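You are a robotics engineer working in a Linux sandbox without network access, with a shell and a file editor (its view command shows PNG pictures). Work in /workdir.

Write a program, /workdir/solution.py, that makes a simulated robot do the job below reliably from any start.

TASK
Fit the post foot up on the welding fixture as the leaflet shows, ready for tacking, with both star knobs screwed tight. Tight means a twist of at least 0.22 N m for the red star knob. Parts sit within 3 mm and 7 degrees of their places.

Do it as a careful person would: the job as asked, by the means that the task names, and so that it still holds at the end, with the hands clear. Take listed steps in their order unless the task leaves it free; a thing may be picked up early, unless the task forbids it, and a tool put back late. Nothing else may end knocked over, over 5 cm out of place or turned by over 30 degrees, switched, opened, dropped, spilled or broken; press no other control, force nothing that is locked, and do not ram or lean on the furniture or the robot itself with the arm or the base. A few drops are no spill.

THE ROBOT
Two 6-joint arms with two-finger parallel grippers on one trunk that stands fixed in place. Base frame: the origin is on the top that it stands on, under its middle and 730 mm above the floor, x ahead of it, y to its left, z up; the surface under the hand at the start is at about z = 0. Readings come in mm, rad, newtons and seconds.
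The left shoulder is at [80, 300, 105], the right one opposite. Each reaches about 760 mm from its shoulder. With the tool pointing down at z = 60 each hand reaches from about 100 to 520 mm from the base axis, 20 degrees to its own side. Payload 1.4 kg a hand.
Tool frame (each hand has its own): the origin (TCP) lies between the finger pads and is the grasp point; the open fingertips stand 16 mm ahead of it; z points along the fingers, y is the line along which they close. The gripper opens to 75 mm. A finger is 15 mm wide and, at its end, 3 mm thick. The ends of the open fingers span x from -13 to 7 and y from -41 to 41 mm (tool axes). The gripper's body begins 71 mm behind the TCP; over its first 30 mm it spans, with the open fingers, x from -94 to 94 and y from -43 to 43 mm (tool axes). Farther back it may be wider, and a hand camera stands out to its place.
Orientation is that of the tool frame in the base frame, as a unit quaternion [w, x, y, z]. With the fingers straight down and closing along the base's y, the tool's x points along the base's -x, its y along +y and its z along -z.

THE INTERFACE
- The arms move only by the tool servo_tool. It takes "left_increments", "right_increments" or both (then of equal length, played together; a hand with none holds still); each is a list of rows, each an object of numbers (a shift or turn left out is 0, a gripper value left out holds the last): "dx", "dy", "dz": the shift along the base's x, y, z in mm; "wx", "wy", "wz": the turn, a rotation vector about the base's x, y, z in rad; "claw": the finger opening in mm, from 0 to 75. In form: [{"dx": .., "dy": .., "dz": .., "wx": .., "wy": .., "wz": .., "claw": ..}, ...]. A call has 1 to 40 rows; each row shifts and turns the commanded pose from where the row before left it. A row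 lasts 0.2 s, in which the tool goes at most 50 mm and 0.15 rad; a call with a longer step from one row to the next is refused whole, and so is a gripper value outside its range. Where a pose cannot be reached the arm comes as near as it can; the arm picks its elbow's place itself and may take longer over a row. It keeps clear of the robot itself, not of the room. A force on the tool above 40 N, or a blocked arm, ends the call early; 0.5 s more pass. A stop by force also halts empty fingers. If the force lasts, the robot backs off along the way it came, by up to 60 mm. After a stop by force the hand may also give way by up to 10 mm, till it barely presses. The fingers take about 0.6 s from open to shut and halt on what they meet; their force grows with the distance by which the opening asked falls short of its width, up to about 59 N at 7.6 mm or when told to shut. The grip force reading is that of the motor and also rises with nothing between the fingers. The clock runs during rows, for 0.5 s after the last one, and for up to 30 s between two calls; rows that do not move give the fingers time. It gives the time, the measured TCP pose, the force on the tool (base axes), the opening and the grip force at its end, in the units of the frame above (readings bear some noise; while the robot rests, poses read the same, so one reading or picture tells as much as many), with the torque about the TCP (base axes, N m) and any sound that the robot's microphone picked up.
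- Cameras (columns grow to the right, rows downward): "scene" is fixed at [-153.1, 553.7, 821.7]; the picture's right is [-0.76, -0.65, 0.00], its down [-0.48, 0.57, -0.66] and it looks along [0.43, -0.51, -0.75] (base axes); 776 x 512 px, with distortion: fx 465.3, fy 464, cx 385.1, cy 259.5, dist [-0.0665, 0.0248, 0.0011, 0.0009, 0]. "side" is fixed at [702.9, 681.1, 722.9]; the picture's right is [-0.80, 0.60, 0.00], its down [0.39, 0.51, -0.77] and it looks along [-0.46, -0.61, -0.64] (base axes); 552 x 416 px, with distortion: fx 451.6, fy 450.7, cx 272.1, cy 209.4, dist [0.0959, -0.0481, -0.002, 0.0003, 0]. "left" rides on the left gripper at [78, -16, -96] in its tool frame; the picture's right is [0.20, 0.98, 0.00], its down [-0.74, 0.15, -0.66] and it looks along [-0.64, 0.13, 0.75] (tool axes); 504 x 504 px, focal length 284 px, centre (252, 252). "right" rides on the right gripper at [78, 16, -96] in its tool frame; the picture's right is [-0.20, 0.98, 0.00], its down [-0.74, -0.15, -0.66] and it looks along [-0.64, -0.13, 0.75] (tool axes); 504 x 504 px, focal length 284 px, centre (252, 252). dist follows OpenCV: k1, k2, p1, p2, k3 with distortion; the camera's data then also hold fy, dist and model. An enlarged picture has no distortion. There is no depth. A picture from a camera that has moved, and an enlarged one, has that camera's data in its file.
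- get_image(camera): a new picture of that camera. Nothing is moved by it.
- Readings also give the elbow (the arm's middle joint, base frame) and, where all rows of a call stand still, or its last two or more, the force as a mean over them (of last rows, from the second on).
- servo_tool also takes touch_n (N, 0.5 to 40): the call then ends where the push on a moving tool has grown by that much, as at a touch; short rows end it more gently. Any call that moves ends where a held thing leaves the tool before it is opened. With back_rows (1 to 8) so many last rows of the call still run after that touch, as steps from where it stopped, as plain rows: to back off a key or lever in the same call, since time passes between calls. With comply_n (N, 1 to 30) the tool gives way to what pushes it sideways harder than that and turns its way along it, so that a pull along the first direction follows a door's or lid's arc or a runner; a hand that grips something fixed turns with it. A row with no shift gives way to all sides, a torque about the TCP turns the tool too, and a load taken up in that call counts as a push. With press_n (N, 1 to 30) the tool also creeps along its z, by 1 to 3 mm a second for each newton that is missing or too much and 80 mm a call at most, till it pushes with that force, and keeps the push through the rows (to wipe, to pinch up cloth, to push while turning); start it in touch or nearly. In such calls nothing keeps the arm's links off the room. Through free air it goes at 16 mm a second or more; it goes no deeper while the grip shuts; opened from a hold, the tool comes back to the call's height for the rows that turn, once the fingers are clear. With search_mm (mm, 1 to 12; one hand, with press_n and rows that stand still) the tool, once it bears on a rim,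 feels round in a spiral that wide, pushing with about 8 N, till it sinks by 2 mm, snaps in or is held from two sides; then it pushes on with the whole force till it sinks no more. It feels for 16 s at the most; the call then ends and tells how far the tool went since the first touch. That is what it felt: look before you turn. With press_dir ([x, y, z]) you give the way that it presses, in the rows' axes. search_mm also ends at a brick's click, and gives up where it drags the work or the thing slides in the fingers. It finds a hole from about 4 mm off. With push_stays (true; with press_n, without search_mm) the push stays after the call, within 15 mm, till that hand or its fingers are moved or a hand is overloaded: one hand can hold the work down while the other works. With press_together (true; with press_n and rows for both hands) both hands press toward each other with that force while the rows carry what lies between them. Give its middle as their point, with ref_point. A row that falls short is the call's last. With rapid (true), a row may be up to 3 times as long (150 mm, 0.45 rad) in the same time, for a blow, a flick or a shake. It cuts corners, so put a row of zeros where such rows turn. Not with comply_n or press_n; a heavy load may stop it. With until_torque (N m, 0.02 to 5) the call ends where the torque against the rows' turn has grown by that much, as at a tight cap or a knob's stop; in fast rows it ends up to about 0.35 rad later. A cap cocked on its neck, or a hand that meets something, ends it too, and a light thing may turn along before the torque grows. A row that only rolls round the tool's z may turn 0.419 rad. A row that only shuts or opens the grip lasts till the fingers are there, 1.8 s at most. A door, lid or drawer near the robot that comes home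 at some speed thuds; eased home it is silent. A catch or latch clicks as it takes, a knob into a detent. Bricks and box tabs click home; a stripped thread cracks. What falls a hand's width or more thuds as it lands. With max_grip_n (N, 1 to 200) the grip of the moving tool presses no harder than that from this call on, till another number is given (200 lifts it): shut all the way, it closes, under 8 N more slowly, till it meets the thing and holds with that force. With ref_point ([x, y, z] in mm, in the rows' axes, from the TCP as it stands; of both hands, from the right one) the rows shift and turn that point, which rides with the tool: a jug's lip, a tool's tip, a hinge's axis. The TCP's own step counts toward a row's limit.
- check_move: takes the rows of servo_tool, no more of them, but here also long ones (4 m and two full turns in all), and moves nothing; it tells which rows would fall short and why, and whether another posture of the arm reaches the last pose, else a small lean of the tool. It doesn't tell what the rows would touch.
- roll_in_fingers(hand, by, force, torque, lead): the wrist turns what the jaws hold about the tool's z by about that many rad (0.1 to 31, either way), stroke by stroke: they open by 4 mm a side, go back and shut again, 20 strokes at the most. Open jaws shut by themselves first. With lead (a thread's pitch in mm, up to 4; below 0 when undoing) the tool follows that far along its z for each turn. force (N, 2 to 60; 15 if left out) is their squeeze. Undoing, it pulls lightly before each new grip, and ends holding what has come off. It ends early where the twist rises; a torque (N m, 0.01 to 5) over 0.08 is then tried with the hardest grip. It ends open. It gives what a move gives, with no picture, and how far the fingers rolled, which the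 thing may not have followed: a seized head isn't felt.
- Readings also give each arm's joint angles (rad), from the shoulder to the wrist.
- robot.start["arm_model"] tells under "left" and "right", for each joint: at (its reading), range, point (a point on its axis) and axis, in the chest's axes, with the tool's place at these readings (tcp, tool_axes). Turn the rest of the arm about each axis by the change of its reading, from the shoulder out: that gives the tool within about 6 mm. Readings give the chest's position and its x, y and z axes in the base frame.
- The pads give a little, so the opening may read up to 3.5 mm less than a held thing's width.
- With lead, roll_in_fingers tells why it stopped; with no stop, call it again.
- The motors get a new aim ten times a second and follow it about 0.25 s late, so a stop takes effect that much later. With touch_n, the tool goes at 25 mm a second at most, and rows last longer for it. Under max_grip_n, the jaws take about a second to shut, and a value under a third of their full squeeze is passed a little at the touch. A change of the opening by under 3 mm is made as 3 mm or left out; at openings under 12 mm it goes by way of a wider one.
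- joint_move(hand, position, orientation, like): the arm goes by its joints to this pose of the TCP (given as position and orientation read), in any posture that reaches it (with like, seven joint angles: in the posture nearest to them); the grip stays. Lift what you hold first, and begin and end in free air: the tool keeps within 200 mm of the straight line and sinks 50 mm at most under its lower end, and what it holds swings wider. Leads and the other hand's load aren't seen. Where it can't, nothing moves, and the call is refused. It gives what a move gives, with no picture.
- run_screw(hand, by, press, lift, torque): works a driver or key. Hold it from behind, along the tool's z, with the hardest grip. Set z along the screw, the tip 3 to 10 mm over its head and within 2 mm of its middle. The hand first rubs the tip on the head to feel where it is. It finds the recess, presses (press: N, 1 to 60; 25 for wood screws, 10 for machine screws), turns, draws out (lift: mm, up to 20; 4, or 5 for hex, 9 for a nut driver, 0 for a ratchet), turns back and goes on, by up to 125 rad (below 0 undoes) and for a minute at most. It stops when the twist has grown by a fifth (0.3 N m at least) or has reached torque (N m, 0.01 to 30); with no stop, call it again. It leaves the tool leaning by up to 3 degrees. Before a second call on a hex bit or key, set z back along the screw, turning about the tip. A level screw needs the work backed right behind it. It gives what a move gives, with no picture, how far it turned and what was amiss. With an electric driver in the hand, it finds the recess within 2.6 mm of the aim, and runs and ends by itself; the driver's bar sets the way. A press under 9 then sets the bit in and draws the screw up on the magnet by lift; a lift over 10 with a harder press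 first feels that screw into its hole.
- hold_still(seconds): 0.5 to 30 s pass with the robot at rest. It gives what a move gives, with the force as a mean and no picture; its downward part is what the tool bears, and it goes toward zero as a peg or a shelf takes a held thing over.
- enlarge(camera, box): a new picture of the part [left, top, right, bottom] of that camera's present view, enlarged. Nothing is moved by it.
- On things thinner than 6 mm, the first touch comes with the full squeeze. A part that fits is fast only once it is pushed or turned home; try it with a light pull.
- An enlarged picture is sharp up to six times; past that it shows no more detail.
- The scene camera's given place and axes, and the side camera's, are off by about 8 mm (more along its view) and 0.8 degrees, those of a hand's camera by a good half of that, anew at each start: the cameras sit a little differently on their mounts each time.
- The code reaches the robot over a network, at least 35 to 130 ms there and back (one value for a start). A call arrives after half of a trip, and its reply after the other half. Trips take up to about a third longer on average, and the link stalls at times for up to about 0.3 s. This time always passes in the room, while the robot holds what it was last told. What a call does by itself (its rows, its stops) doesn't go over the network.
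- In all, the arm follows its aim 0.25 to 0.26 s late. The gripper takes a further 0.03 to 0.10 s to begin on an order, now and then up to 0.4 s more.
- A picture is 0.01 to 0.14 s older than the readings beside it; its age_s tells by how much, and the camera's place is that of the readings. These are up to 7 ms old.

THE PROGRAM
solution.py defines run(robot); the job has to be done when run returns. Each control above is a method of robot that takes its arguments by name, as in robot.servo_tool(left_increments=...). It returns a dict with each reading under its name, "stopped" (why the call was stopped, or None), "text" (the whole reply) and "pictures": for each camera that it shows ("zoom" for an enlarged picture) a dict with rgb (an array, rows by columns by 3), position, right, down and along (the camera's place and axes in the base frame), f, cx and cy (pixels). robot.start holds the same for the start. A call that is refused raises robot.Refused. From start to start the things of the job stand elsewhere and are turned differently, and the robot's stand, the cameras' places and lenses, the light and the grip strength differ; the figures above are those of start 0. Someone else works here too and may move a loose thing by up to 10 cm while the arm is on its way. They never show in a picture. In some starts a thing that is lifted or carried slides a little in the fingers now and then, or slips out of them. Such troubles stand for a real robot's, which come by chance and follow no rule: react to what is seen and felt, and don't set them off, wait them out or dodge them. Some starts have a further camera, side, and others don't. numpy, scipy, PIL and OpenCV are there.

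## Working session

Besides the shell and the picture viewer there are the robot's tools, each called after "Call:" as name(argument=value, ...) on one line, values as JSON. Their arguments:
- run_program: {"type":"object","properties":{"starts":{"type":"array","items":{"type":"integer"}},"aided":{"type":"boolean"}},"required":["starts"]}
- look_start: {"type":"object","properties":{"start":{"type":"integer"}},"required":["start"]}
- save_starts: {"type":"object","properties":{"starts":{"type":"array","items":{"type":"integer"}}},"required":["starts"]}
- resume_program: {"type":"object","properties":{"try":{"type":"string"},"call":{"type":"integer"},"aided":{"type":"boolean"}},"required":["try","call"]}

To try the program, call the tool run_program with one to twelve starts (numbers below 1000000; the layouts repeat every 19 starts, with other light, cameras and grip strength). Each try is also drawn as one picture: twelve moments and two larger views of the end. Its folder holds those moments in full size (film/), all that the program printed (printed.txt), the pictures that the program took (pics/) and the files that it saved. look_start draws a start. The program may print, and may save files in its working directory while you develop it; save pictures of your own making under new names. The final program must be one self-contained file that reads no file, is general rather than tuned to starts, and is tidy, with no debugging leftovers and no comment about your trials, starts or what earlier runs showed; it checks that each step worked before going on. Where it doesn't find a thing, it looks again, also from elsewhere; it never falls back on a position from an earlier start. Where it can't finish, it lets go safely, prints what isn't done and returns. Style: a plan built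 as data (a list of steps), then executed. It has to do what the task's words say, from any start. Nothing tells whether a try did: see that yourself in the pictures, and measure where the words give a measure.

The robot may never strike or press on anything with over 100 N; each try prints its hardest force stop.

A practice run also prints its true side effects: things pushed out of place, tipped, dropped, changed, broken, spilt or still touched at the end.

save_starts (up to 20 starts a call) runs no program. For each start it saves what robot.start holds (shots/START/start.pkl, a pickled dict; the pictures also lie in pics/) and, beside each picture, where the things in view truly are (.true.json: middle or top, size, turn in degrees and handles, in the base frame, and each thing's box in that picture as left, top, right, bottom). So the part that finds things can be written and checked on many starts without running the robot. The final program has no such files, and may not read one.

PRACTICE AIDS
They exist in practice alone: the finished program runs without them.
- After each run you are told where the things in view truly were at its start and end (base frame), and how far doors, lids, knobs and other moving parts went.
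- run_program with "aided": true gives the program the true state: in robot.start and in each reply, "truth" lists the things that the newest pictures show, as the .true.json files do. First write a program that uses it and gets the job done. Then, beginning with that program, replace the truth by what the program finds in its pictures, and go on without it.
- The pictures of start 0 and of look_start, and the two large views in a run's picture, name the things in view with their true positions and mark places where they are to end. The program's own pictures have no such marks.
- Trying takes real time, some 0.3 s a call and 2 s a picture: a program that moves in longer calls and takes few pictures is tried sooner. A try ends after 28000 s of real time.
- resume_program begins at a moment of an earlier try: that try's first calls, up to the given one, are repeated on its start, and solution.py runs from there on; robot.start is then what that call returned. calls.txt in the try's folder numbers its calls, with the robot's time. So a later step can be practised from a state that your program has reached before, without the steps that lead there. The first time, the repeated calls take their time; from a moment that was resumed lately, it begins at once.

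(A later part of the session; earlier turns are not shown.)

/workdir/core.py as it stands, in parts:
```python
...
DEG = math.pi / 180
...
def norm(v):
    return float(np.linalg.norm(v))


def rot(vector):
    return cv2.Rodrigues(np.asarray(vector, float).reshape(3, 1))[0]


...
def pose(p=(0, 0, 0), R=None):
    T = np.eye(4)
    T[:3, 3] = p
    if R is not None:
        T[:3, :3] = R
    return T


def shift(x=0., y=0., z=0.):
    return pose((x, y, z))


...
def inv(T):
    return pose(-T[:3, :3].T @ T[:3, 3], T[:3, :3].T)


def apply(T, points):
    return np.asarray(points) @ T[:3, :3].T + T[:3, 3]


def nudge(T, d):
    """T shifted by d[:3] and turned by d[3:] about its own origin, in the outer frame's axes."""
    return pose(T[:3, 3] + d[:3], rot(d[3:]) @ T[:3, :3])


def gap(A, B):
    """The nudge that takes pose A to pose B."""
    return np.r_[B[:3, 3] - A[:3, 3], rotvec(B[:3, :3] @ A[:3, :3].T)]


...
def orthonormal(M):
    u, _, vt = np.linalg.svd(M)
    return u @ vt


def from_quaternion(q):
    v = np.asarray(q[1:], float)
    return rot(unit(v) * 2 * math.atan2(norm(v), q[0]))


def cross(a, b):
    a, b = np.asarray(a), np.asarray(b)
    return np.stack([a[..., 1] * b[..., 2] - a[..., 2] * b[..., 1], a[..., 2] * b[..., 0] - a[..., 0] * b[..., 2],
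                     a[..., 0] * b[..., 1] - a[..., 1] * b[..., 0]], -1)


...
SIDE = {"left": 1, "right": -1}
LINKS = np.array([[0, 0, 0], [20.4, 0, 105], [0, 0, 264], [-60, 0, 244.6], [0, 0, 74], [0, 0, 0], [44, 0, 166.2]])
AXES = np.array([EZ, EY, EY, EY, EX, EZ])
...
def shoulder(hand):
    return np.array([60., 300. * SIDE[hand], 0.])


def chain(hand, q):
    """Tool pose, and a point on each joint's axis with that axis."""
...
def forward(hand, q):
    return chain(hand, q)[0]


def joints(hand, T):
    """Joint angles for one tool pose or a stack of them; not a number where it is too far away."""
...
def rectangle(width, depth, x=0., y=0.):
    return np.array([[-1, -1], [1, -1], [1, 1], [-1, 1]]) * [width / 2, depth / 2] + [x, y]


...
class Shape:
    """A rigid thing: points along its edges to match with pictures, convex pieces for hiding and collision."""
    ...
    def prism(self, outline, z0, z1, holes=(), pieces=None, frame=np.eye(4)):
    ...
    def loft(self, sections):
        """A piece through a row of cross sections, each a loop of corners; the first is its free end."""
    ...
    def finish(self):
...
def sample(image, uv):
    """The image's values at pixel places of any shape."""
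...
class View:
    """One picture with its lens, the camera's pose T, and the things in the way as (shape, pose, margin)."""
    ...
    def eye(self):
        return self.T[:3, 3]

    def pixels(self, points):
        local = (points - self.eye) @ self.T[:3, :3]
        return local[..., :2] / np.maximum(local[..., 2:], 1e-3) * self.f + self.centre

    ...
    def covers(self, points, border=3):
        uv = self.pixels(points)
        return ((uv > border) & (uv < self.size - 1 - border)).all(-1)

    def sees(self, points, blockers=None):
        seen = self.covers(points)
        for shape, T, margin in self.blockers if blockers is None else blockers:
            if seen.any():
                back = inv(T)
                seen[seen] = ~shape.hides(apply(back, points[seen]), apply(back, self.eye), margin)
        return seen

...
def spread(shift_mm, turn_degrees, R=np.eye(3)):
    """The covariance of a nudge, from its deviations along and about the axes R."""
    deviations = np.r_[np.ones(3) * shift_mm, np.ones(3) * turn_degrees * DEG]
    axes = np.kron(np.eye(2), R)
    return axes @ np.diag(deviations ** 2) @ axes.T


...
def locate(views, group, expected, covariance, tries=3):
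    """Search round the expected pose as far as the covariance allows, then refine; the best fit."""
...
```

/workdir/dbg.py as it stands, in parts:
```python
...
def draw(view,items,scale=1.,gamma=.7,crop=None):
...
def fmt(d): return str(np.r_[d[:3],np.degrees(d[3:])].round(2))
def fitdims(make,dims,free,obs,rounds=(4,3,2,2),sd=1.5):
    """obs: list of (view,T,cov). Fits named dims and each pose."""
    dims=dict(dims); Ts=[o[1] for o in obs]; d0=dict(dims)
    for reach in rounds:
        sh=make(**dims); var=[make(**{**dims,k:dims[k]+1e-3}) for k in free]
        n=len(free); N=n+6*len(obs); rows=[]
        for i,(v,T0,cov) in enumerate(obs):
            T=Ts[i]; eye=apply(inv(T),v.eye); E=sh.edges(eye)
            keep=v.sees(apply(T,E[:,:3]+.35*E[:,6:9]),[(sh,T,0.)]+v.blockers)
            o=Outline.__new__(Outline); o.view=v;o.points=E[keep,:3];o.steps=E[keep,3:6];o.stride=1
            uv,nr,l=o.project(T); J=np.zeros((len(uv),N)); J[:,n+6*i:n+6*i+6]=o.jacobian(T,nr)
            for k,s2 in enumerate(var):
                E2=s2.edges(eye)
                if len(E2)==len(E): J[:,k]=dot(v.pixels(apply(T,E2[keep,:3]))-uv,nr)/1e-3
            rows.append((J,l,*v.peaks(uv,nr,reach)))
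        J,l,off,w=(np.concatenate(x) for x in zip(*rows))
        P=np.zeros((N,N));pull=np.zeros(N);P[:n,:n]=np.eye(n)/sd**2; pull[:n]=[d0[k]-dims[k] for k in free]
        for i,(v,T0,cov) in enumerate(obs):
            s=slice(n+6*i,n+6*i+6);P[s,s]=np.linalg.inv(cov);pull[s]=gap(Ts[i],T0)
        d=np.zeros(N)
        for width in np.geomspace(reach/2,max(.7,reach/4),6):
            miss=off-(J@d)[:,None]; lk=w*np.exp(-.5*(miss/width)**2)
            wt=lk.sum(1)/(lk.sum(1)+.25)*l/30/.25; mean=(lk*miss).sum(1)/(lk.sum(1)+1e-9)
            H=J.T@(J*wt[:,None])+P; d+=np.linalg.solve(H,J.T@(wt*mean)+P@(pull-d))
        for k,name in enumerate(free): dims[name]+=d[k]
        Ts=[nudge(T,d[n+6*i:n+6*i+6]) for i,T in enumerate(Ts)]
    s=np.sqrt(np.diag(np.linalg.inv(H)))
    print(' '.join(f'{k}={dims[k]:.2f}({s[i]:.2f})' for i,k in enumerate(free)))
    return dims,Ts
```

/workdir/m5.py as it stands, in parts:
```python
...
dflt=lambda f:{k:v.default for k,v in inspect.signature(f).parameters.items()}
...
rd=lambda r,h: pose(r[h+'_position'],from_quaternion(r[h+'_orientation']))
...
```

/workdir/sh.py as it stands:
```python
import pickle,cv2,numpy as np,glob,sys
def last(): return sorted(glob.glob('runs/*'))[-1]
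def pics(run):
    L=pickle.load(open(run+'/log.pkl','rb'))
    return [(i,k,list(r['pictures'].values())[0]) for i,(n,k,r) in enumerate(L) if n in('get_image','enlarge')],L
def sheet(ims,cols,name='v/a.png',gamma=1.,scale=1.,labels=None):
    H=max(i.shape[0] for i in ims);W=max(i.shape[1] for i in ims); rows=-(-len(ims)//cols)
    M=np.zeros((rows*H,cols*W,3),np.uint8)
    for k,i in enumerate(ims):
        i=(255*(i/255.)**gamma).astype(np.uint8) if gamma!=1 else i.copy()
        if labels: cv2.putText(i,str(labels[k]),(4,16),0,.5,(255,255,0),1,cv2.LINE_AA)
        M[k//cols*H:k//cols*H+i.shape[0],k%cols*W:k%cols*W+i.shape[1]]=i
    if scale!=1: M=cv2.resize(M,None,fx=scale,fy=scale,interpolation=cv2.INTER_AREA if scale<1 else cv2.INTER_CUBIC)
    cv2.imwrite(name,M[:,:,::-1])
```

View /workdir/v/a.png

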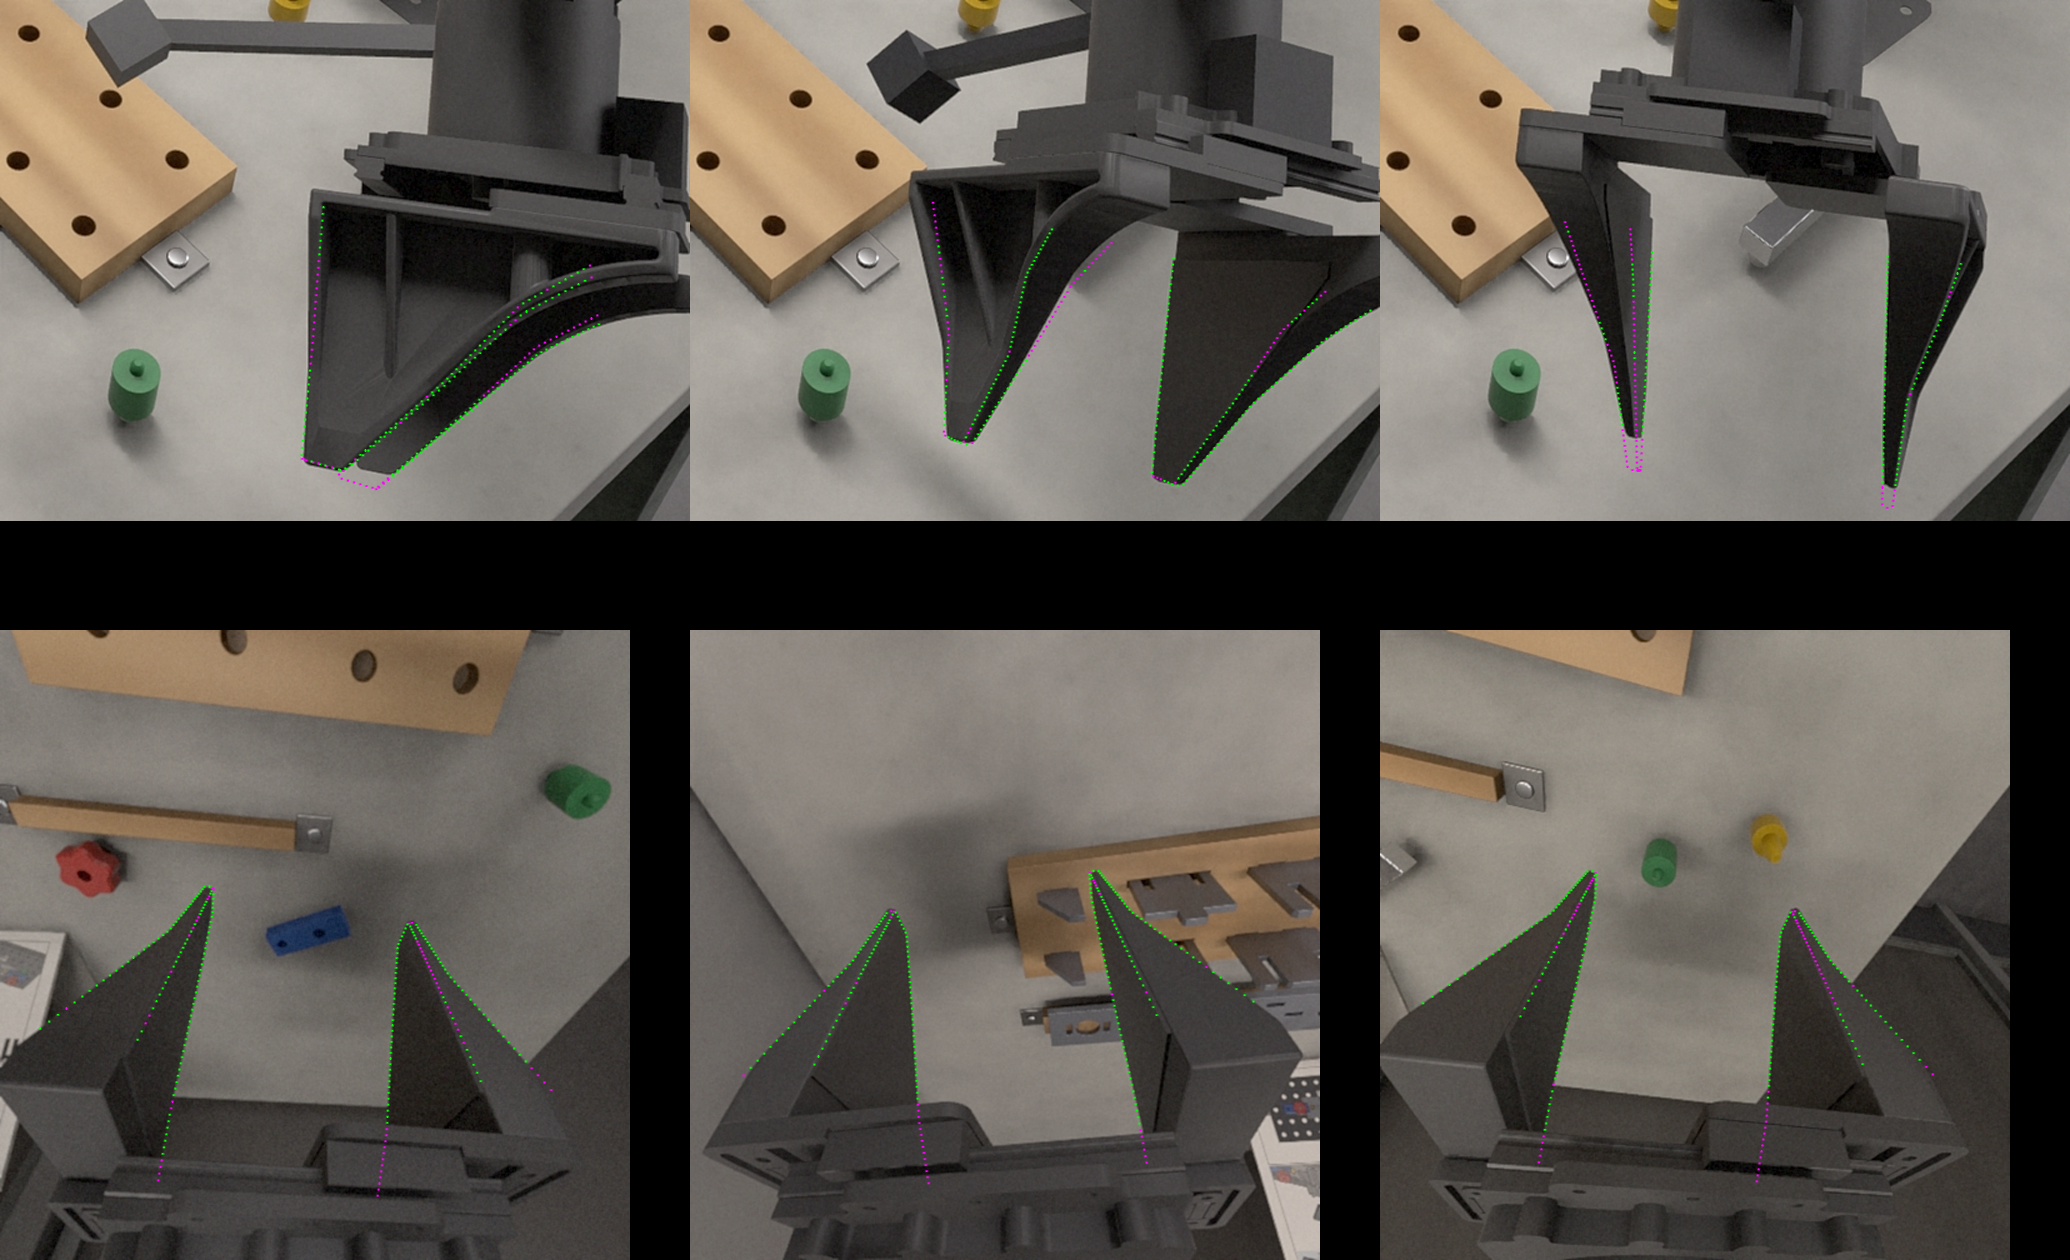

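```bash
cd /workdir; cat > m6.py <<'EOF'
from m5 import *
def fingers(opening=75,f0=6.5,b0=-5.4,t0=2.6,f1=9.,b1=-29,t1=5.5,f2=11,b2=-50,t2=14,f3=12,b3=-66,t3=20,y0=-.3,z0=16,z1=-15,u1=6,u2=15,u3=21,z3=-58):
    s=Shape(2.)
    for sg in(1,-1):
        s.loft([[(f,sg*(opening/2+y0),z),(f,sg*(opening/2+t),z),(b,sg*(opening/2+u),z),(b,sg*(opening/2+y0),z)] for z,f,b,t,u in((z0,f0,b0,t0,t0),(z1,f1,b1,t1,u1),(-40,f2,b2,t2,u2),(z3,f3,b3,t3,u3))])
    return s.finish()
if __name__=='__main__':
  d=dflt(fingers); P,L=pics('runs/009_start0'); V=[]
  for n in (0,2,4,6,8):
        i,k,p=P[n]; r=[x[2] for x in L[:i] if 'left_position' in x[2]][-1]
        v=View(p); T=rd(r,'left'); V.append((v,nudge(T,np.r_[-5,9,6,np.radians((3,1,-3))]),spread(6,2)))
  for st in range(0,19):
        r=pickle.load(open(f'shots/{st}/start.pkl','rb'))
        for h in('left','right'):
            v=View(r['pictures'][h]); v.T=inv(rd(r,h))@v.told; V.append((v,np.eye(4),spread(2.5,.3)))
  for it in range(4):
    F=fingers(**d); O=[]
    for v,T,c in V:
        ft=locate([v],[(F,np.eye(4))],T,c,tries=5); O.append((v,ft.T,c,T))
        if it==3 and len(O)<6: print(round(ft.share,2),fmt(gap(T,ft.T)))
    import dbg
    d,Ts=fitdims(fingers,d,'f0 b0 t0 f1 b1 t1 f2 b2 t2 f3 b3 t3 y0 z0 z1 u1 u2 u3'.split(),O,rounds=(5,4,3,2,2),sd=2.5)
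    G=np.array([gap(np.eye(4),T) for T in Ts[5:]]); print(fmt(G[::2].mean(0)),fmt(G[::2].std(0)),fmt(G[1::2].mean(0)),fmt(G[1::2].std(0)))
  sheet([draw(O[k][0],[(fingers(**d),Ts[k])],1.2) for k in (0,1,2,3,4,9)],3)
EOF
sed -i 's/for i,(v,T0,cov) in enumerate(obs):/for i,(v,T0,cov,*rest) in enumerate(obs):/; s/pull\[s\]=gap(Ts\[i\],T0)/pull[s]=gap(Ts[i],rest[0] if rest else T0)/' dbg.py
time python3 m6.py
```

```text
f0=6.90(0.42) b0=-5.09(0.46) t0=1.92(0.18) f1=9.07(0.42) b1=-26.01(0.53) t1=5.50(0.19) f2=12.12(0.41) b2=-42.34(0.65) t2=12.53(0.26) f3=13.74(0.41) b3=-57.48(0.74) t3=18.38(0.27) y0=-0.74(0.15) z0=14.39(0.49) z1=-15.15(0.50) u1=5.49(0.24) u2=14.49(0.39) u3=23.24(0.51)
[ 1.31 -1.09 -2.05 -0.69 -0.11  0.34] [2.79 1.57 2.73 0.32 0.23 0.31] [-0.19  0.18  1.15  0.67  0.04 -0.36] [3.38 2.52 4.17 0.31 0.19 0.21]
f0=7.97(0.43) b0=-3.70(0.45) t0=1.45(0.18) f1=9.94(0.42) b1=-24.54(0.53) t1=5.06(0.19) f2=13.15(0.41) b2=-40.00(0.66) t2=11.53(0.27) f3=14.73(0.41) b3=-53.70(0.74) t3=17.40(0.28) y0=-1.16(0.15) z0=12.85(0.52) z1=-16.09(0.52) u1=4.61(0.23) u2=13.51(0.40) u3=22.37(0.50)
[ 1.13 -1.24 -1.87 -0.63 -0.12  0.42] [2.66 1.56 2.62 0.36 0.23 0.28] [-0.44  0.34  1.52  0.69  0.07 -0.36] [3.34 2.5  4.11 0.31 0.2  0.22]
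f0=8.17(0.43) b0=-3.24(0.45) t0=1.57(0.18) f1=10.32(0.42) b1=-24.47(0.53) t1=4.98(0.19) f2=13.35(0.41) b2=-39.53(0.67) t2=11.57(0.28) f3=15.01(0.41) b3=-52.44(0.75) t3=17.37(0.29) y0=-1.15(0.15) z0=12.60(0.54) z1=-16.24(0.53) u1=4.58(0.23) u2=13.71(0.42) u3=22.34(0.52)
[ 0.81 -1.24 -1.62 -0.65 -0.1   0.39] [2.67 1.56 2.62 0.36 0.21 0.29] [-0.55  0.48  1.41  0.69  0.06 -0.35] [3.43 2.68 4.1  0.29 0.19 0.2 ]
0.76 [ 3.92 -2.16  2.82 -7.01  1.59  1.11]
0.62 [-2.41  3.66 -4.67 -2.77  5.85 -4.93]
0.63 [ 6.21  8.07 -1.96 -1.78  1.43  5.54]
0.52 [ 2.78  0.35 -1.4   1.08 -0.42  1.63]
0.57 [ 3.19 -3.27 -5.32  3.62  1.72  2.08]
f0=8.33(0.43) b0=-3.27(0.45) t0=1.44(0.18) f1=10.19(0.42) b1=-24.27(0.54) t1=5.05(0.19) f2=13.36(0.41) b2=-39.51(0.68) t2=11.53(0.29) f3=14.98(0.41) b3=-51.02(0.73) t3=17.38(0.30) y0=-1.16(0.16) z0=12.50(0.55) z1=-16.14(0.54) u1=4.51(0.23) u2=13.36(0.42) u3=21.72(0.52)
[ 0.75 -1.25 -1.47 -0.66 -0.09  0.32] [2.77 1.55 2.66 0.33 0.23 0.33] [-0.57  0.46  1.51  0.68  0.06 -0.34] [3.4  2.64 4.05 0.29 0.2  0.2 ]
real	0m12.268s
user	0m16.589s
sys	0m0.467s
```

View /workdir/v/a.png

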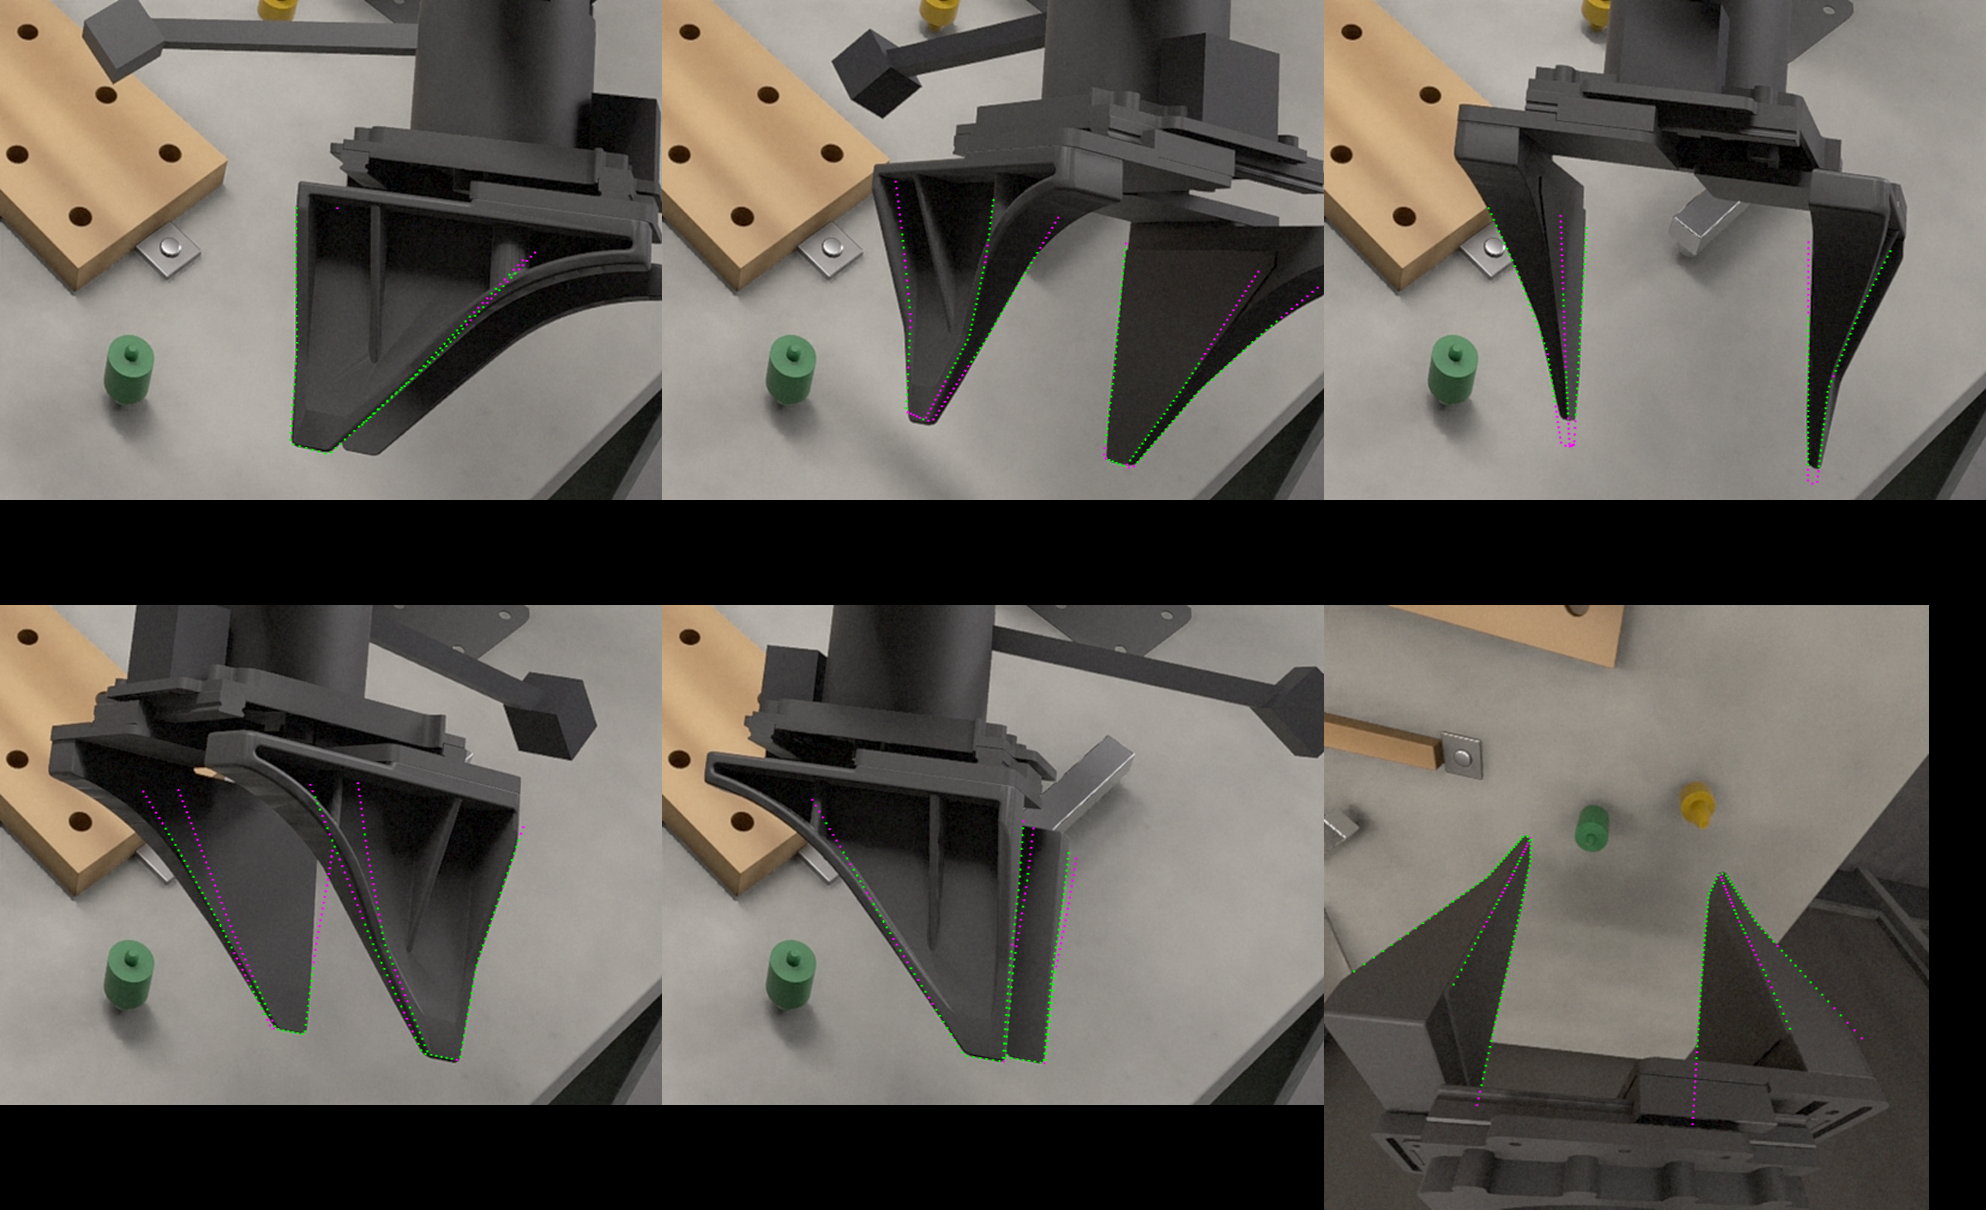

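```bash
cd /workdir; cat > k1.py <<'EOF'
from dbg import *
from scipy.optimize import least_squares
rd=lambda r,h: pose(r[h+'_position'],from_quaternion(r[h+'_orientation']))
def mount(h):
    s=SIDE[h]; return pose((78.4,-16.2*s,-96.1),orthonormal(np.array([[.202*s,.979,0],[-.738,.152*s,-.657],[-.643,.133*s,.754]]).T))
def torque(h,q):
    T,P,A=chain(h,q); ms=[(1.5,(P[1]+P[2])/2),(1.0,(P[2]+P[3])/2),(.45,P[3]),(.4,P[4]),(.9,apply(T,[-44,0,-95]))]
    first=[1,2,3,4,5]; out=np.zeros(6)
    for (m,c),k in zip(ms,first):
        for j in range(k+1): out[j]+=A[j]@np.cross((c-P[j])/1000,[0,0,-9.81*m])
    return out
for run in('runs/007_start0','runs/007_start19'):
  D=pickle.load(open(run+'/fix.pkl','rb')); P,L=pics(run)
  for h in('left','right'):
    idx=[n for n,d in enumerate(D) if d['cam']==h]
    Ms=[inv(rd(L[P[n][0]-1][2],h))@D[n]['told'] for n in idx]; M0=pose(np.mean([m[:3,3] for m in Ms],0),orthonormal(np.mean([m[:3,:3] for m in Ms],0)))
    if run.endswith('t0'): print(M0.round(4))
    Q=[joints(h,D[n]['told']@inv(M0)) for n in idx]; TQ=[torque(h,q) for q in Q]
    def res(x,full=False):
        out=[]
        F=nudge(shift(300,-62,16),x[:6]*[1,1,1,DEG,DEG,DEG]); M=nudge(M0,x[12:18]*[1,1,1,DEG,DEG,DEG])
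        for n,q,tq in zip(idx,Q,TQ):
            C=forward(h,q+x[6:12]*DEG+x[18:24]*tq*DEG)@M; Fm=C@inv(D[n]['Tc'])
            P0=D[n]['Tc']@shift(0,0,180)
            g=gap(F@P0,Fm@P0); out.append(g/[.4,.4,.4,.002,.002,.002])
        if full: return np.array(out)*[.4,.4,.4,.115,.115,.115]
        return np.r_[np.ravel(out),x[:6]/[20,20,20,.01,.01,.01],x[6:12]/4,x[12:15]/4,x[15:18]/.4,x[18:24]/.3]
    r=least_squares(res,np.zeros(24),loss='soft_l1'); sd=np.sqrt(np.diag(np.linalg.inv(r.jac.T@r.jac)))
    print(run,h,'F',r.x[:3].round(1),sd[:3].round(1),'off',r.x[6:12].round(2),'mount',r.x[12:18].round(1),sd[12:15].round(1),'comp',r.x[18:24].round(2),'rms',res(r.x,True).std(0).round(2))
EOF
python3 k1.py
cat > o1.py <<'EOF'
from dbg import *
import json
ims=[]
CY={0:-330,1:-330,8:-330,2:-430,5:-430,6:-430,9:-430,11:-430,3:-80,10:-80,14:-80,16:-80,17:-80,4:-180,18:-180,7:-230,12:-230,13:-230,15:-230}
for st in (0,2,3,4,7,9,16,17):
    r=pickle.load(open(f'shots/{st}/start.pkl','rb')); v=View(r['pictures'].get('side',r['pictures']['scene']))
    X={3:250,16:200}.get(st,300)
    x,y=np.meshgrid(X+np.arange(500,-340,-2.),CY[st]+268+np.arange(700,-600,-2.),indexing='ij')
    im=sample(v.rgb,v.pixels(np.dstack([x,y,0*x])))
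    im[::50]//=2; im[:,::50]//=2; ims.append(im)
sheet(ims,3,gamma=.7,labels=(0,2,3,4,7,9,16,17))
EOF
python3 o1.py
```

```text
[[  0.2025  -0.7384  -0.6432  78.3623]
 [  0.9793   0.1527   0.133  -16.4441]
 [ -0.0001  -0.6568   0.754  -96.8339]
 [  0.       0.       0.       1.    ]]
runs/007_start0 left F [12.7  6.  13.1] [0.9 0.8 1.9] off [ 0.33 -0.57 -3.09 -0.72 -1.34  6.97] mount [ 2.2 -0.3 -0.8 -0.3  0.2  0. ] [0.3 0.9 0.9] comp [-0.    0.1   0.46  0.07  0.1   0.  ] rms [0.85 0.93 1.34 0.19 0.19 0.17]
[[ -0.2032  -0.7383  -0.6432  78.4511]
 [  0.9791  -0.1529  -0.1339  15.9608]
 [  0.0005  -0.657    0.7539 -95.6593]
 [  0.       0.       0.       1.    ]]
runs/007_start0 right F [ 6.2 -9.8  9.6] [0.6 0.5 2.1] off [ 0.28 -0.79 -0.19 -0.01  1.84 -3.55] mount [-3.4  3.8 -2.2 -0.  -0.  -0.1] [0.2 0.9 0.7] comp [0.   0.06 0.07 0.41 0.58 0.  ] rms [0.66 0.66 0.52 0.09 0.11 0.19]
runs/007_start19 left F [12.8  5.7 12.8] [1.  0.8 1.8] off [ 0.38 -0.53 -2.63 -0.74 -1.24  6.85] mount [ 3.9  1.4 -4.5 -0.2  0.1 -0. ] [0.3 0.9 0.9] comp [0.   0.1  0.39 0.11 0.16 0.  ] rms [0.91 0.92 1.26 0.19 0.14 0.15]
runs/007_start19 right F [ 5.7 -9.7  9.8] [0.6 0.5 2. ] off [ 0.35 -0.84 -0.01  0.13  1.82 -3.78] mount [-2.5  1.6 -7.   0.1 -0.3 -0.1] [0.2 0.9 0.7] comp [-0.    0.06  0.04  0.43  0.75  0.  ] rms [0.7  0.7  0.54 0.08 0.1  0.19]
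```

View /workdir/v/a.png

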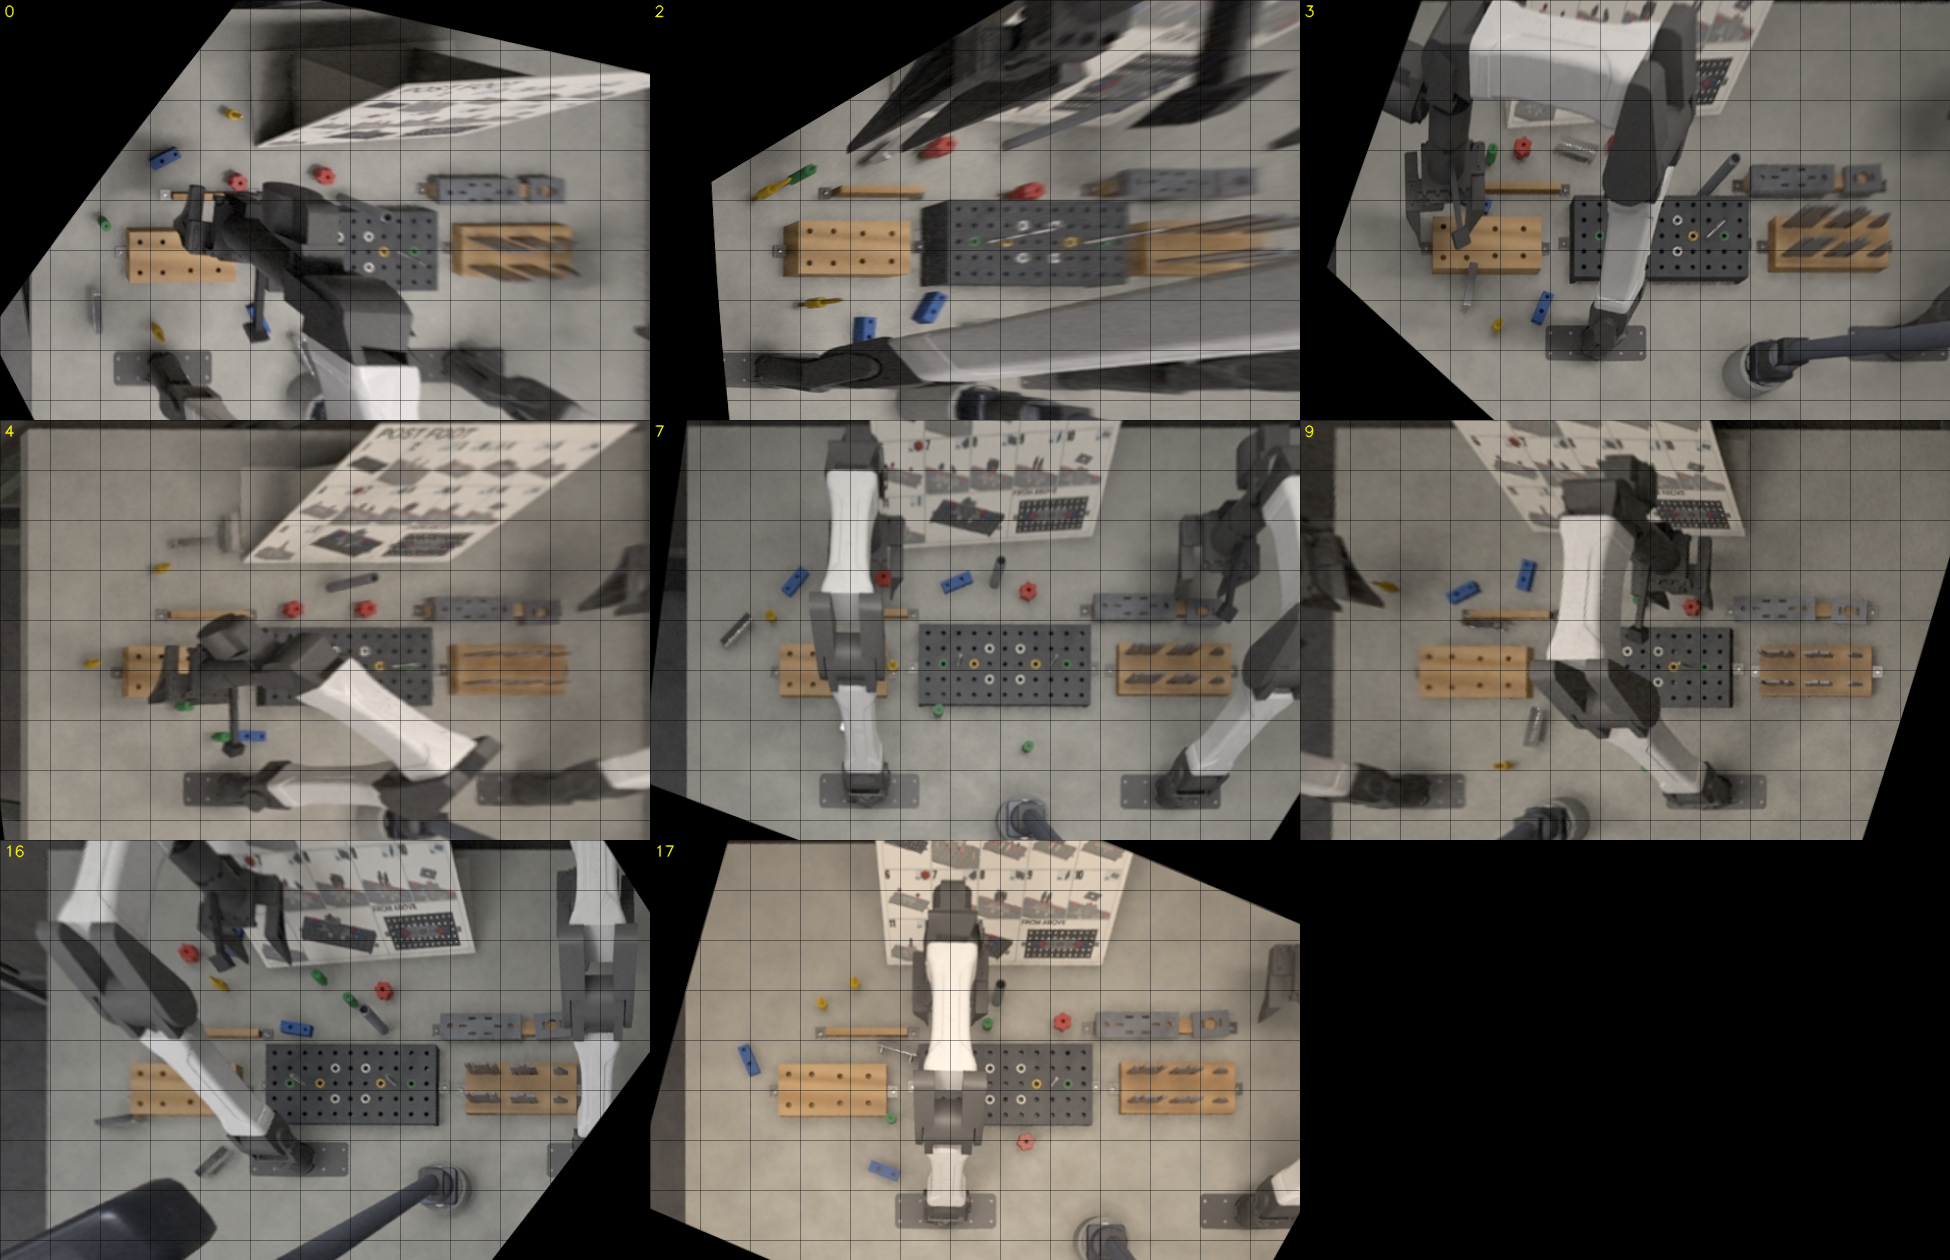

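```bash
cd /workdir; cat > k2.py <<'EOF'
from dbg import *
rd=lambda r,h: pose(r[h+'_position'],from_quaternion(r[h+'_orientation']))
def mount(h):
    s=SIDE[h]; return pose((78.4,-16.2*s,-96.2),orthonormal(np.array([[.203*s,.979,0],[-.7383,.1528*s,-.657],[-.6432,.1335*s,.754]]).T))
def torque(h,q):
    T,P,A=chain(h,q); ms=[(1.5,(P[1]+P[2])/2),(1.0,(P[2]+P[3])/2),(.45,P[3]),(.4,P[4]),(.9,apply(T,[-44,0,-95]))]
    first=[1,2,3,4,5]; out=np.zeros(6)
    for (m,c),k in zip(ms,first):
        for j in range(k+1): out[j]+=A[j]@np.cross((c-P[j])/1000,[0,0,-9.81*m])
    return out
names=[f'{k}{j+1}' for k in('off','comp','back','gain','sin','cos') for j in range(6)]+[f'L{j}{a}' for j in range(7) for a in('x','y','z','rx','ry','rz')]+['Fx','Fy','Fz','Frx','Fry','Frz','scale']
N=len(names); ix={n:i for i,n in enumerate(names)}
def model(h,q,tq,sg,x):
    qq=q+DEG*(x[:6]+x[6:12]*tq+x[12:18]*sg+x[18:24]*(q-[0,.4,1.3,1.2,0,0])+x[24:30]*np.sin(q)+x[30:36]*np.cos(q))
    T=pose(shoulder(h))
    for j in range(7):
        e=x[36+6*j:42+6*j]; T=T@pose(LINKS[j])
        if j==6: T=T@mount(h)@pose(R=mount(h)[:3,:3].T)
        T=T@pose(e[:3],rot(e[3:]*DEG))
        if j<6: T=T@pose(R=rot(AXES[j]*qq[j]))
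    return T@pose(R=mount(h)[:3,:3])
def load(run,h):
    D=pickle.load(open(run+'/fix.pkl','rb')); P,L=pics(run); out=[]
    for n,d in enumerate(D):
        if d['cam']!=h: continue
        q=joints(h,d['told']@inv(mount(h))); out.append((q,torque(h,q),np.sign(q-out[-1][0]) if out else np.zeros(6),d['Tc']))
    return out
W=np.array([.3,.3,.3,.0015,.0015,.0015])
def res(h,data,x):
    F=nudge(shift(300,-62,16),x[78:84]*[1,1,1,DEG,DEG,DEG]); out=[]
    for q,tq,sg,Tc in data:
        Tc=Tc.copy(); Tc[:3,3]*=1+x[84]/100
        out.append(gap(F@Tc@shift(0,0,180),model(h,q,tq,sg,x)@shift(0,0,180))/W)
    return np.ravel(out)
if __name__=='__main__':
  for h in('left','right'):
    data=load('runs/007_start0',h); x=np.zeros(N)
    free=[ix[f'off{j}'] for j in range(1,7)]+list(range(72,78))
    sd=np.full(N,10.); sd[75:78]=.4; sd[72:75]=4
    def lin(x):
        r=res(h,data,x); return r,np.array([(res(h,data,x+1e-4*e)-r)/1e-4 for e in np.eye(N)]).T
    def solve(r,J,x,free):
        A=np.r_[J[:,free],np.diag(1/sd[free])]; b=np.r_[-r,-x[free]/sd[free]]
        d=np.linalg.lstsq(A,b,rcond=None)[0]; return d,((A@d-b)**2).sum()
    for it in range(12):
        r,J=lin(x); d,c=solve(r,J,x,free); x[free]+=d
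        if it>0:
            cs=sorted((solve(r,J,x,free+[k])[1],k) for k in range(N) if k not in free)
            print(h,int(c),[(names[k],int(a)) for a,k in cs[:5]]); 
            if it<11: free.append(cs[0][1])
    print({names[k]:round(float(x[k]),2) for k in free}); print((res(h,data,x).reshape(-1,6)*W*[1,1,1,57,57,57]).std(0).round(2))
EOF
python3 k2.py
```

```text
left 4642 [('Fry', 1123), ('L0ry', 1225), ('Fx', 2146), ('L0x', 2146), ('Frz', 2439)]
left 1125 [('Frz', 710), ('back1', 832), ('L0x', 851), ('Fx', 851), ('sin5', 1006)]
left 708 [('back1', 467), ('sin5', 649), ('gain5', 650), ('comp5', 650), ('cos3', 668)]
left 467 [('back5', 373), ('sin5', 390), ('gain5', 391), ('comp5', 392), ('Fy', 408)]
left 373 [('Fy', 317), ('L0y', 317), ('L0x', 318), ('Fx', 318), ('cos3', 343)]
left 318 [('back2', 290), ('back6', 291), ('back4', 302), ('back3', 302), ('sin6', 302)]
left 289 [('back6', 264), ('sin6', 274), ('gain6', 275), ('sin5', 278), ('gain5', 278)]
left 264 [('sin5', 253), ('gain5', 253), ('comp5', 254), ('L0rx', 255), ('comp4', 255)]
left 253 [('comp4', 238), ('back4', 245), ('sin4', 246), ('gain4', 247), ('cos4', 247)]
left 238 [('cos3', 223), ('gain3', 224), ('L3rz', 231), ('comp3', 232), ('sin2', 232)]
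left 223 [('L4x', 211), ('L5x', 211), ('L4ry', 211), ('L1x', 216), ('L3rz', 218)]
{'off1': -0.95, 'off2': 1.17, 'off3': 0.94, 'off4': -2.16, 'off5': -0.13, 'off6': 6.54, 'L6x': 2.25, 'L6y': 0.36, 'L6z': 0.11, 'L6rx': -0.28, 'L6ry': 0.14, 'L6rz': -0.0, 'Fry': 1.66, 'Frz': -1.13, 'back1': -0.15, 'back5': -0.09, 'Fy': -2.04, 'back2': -0.04, 'back6': -0.08, 'sin5': -0.38, 'comp4': 0.4, 'cos3': 0.21}
[0.36 0.25 0.36 0.09 0.12 0.07]
right 3355 [('Frz', 853), ('L0rx', 1682), ('Fy', 1881), ('L0y', 1881), ('Frx', 1987)]
right 853 [('back1', 506), ('L0rx', 731), ('Fz', 763), ('L0z', 763), ('L1z', 763)]
right 512 [('L0z', 390), ('L1z', 390), ('Fz', 390), ('L0rx', 400), ('Fry', 415)]
right 389 [('Frx', 272), ('L0rx', 272), ('Fry', 341), ('L0ry', 341), ('back4', 346)]
right 267 [('back4', 223), ('cos4', 244), ('gain4', 245), ('comp4', 246), ('L4z', 251)]
right 222 [('back6', 206), ('back5', 208), ('back2', 209), ('L2rz', 212), ('L4z', 217)]
right 206 [('back2', 191), ('back5', 191), ('L2rz', 195), ('L4z', 200), ('cos4', 201)]
right 191 [('back5', 176), ('L2rz', 182), ('L4z', 184), ('comp2', 186), ('gain2', 186)]
right 176 [('L4z', 166), ('L2rz', 169), ('cos4', 170), ('comp2', 170), ('gain4', 170)]
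right 166 [('L2rz', 160), ('Fry', 162), ('L0ry', 162), ('sin3', 163), ('comp5', 163)]
right 159 [('sin3', 156), ('comp5', 156), ('sin5', 157), ('gain5', 157), ('comp2', 157)]
{'off1': 2.12, 'off2': -0.16, 'off3': -0.42, 'off4': 0.18, 'off5': 1.57, 'off6': -3.43, 'L6x': -3.37, 'L6y': 3.72, 'L6z': -3.15, 'L6rx': -0.03, 'L6ry': -0.05, 'L6rz': -0.09, 'Frz': 1.61, 'back1': -0.16, 'L0z': -14.25, 'Frx': 0.47, 'back4': -0.06, 'back6': -0.07, 'back2': -0.03, 'back5': -0.05, 'L4z': -1.79, 'L2rz': -0.17}
[0.29 0.28 0.29 0.08 0.09 0.05]
```

```bash
cd /workdir
cat > o2.py <<'EOF'
from dbg import *
from m6 import fingers
from k2 import mount
G=fingers(); B=Shape().prism(rectangle(130,130,-40),-120,-55).finish()
V=[]
for run in('runs/007_start0',):
    D=pickle.load(open(run+'/fix.pkl','rb')); P,L=pics(run)
    for d,p in zip(D,P):
        v=View(p[2]); v.T=shift(0,0,16)@d['Tc']; T=v.T@inv(mount(d['cam'])); v.blockers=[(G,T,6.),(B,T,3.)]; V.append(v)
if __name__=='__main__':
  ims=[]
  for z in (18,):
    x,y=np.meshgrid(np.arange(200,-100,-.6),np.arange(520,-520,-.6),indexing='ij'); Pt=np.dstack([x,y,0*x+z]); acc=np.zeros(x.shape+(3,));W=np.zeros(x.shape)+1e-30
    for v in V:
        s=v.sees(Pt[::4,::4].reshape(-1,3)).reshape(Pt[::4,::4].shape[:2]); s=cv2.resize(s.astype(np.uint8),x.shape[::-1],interpolation=0)*v.covers(Pt)
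        d=Pt-v.eye; w=s*(np.abs(d[...,2])/np.linalg.norm(d,axis=2))**25
        acc+=sample(v.rgb,v.pixels(Pt))*w[...,None]; W+=w
    im=(acc/W[...,None]).astype(np.uint8)
    for a in range(200,-100,-20): im[int((200-a)/.6)]//=(3 if a%100==0 else 1); im[int((200-a)/.6),::4]=0
    for a in range(500,-520,-20): im[:,int((520-a)/.6)]//=(3 if a%100==0 else 1); im[::4,int((520-a)/.6)]=0
    ims.append(im)
  sheet(ims,1,gamma=.7)
EOF
python3 o2.py
```

```text
(no output)
```

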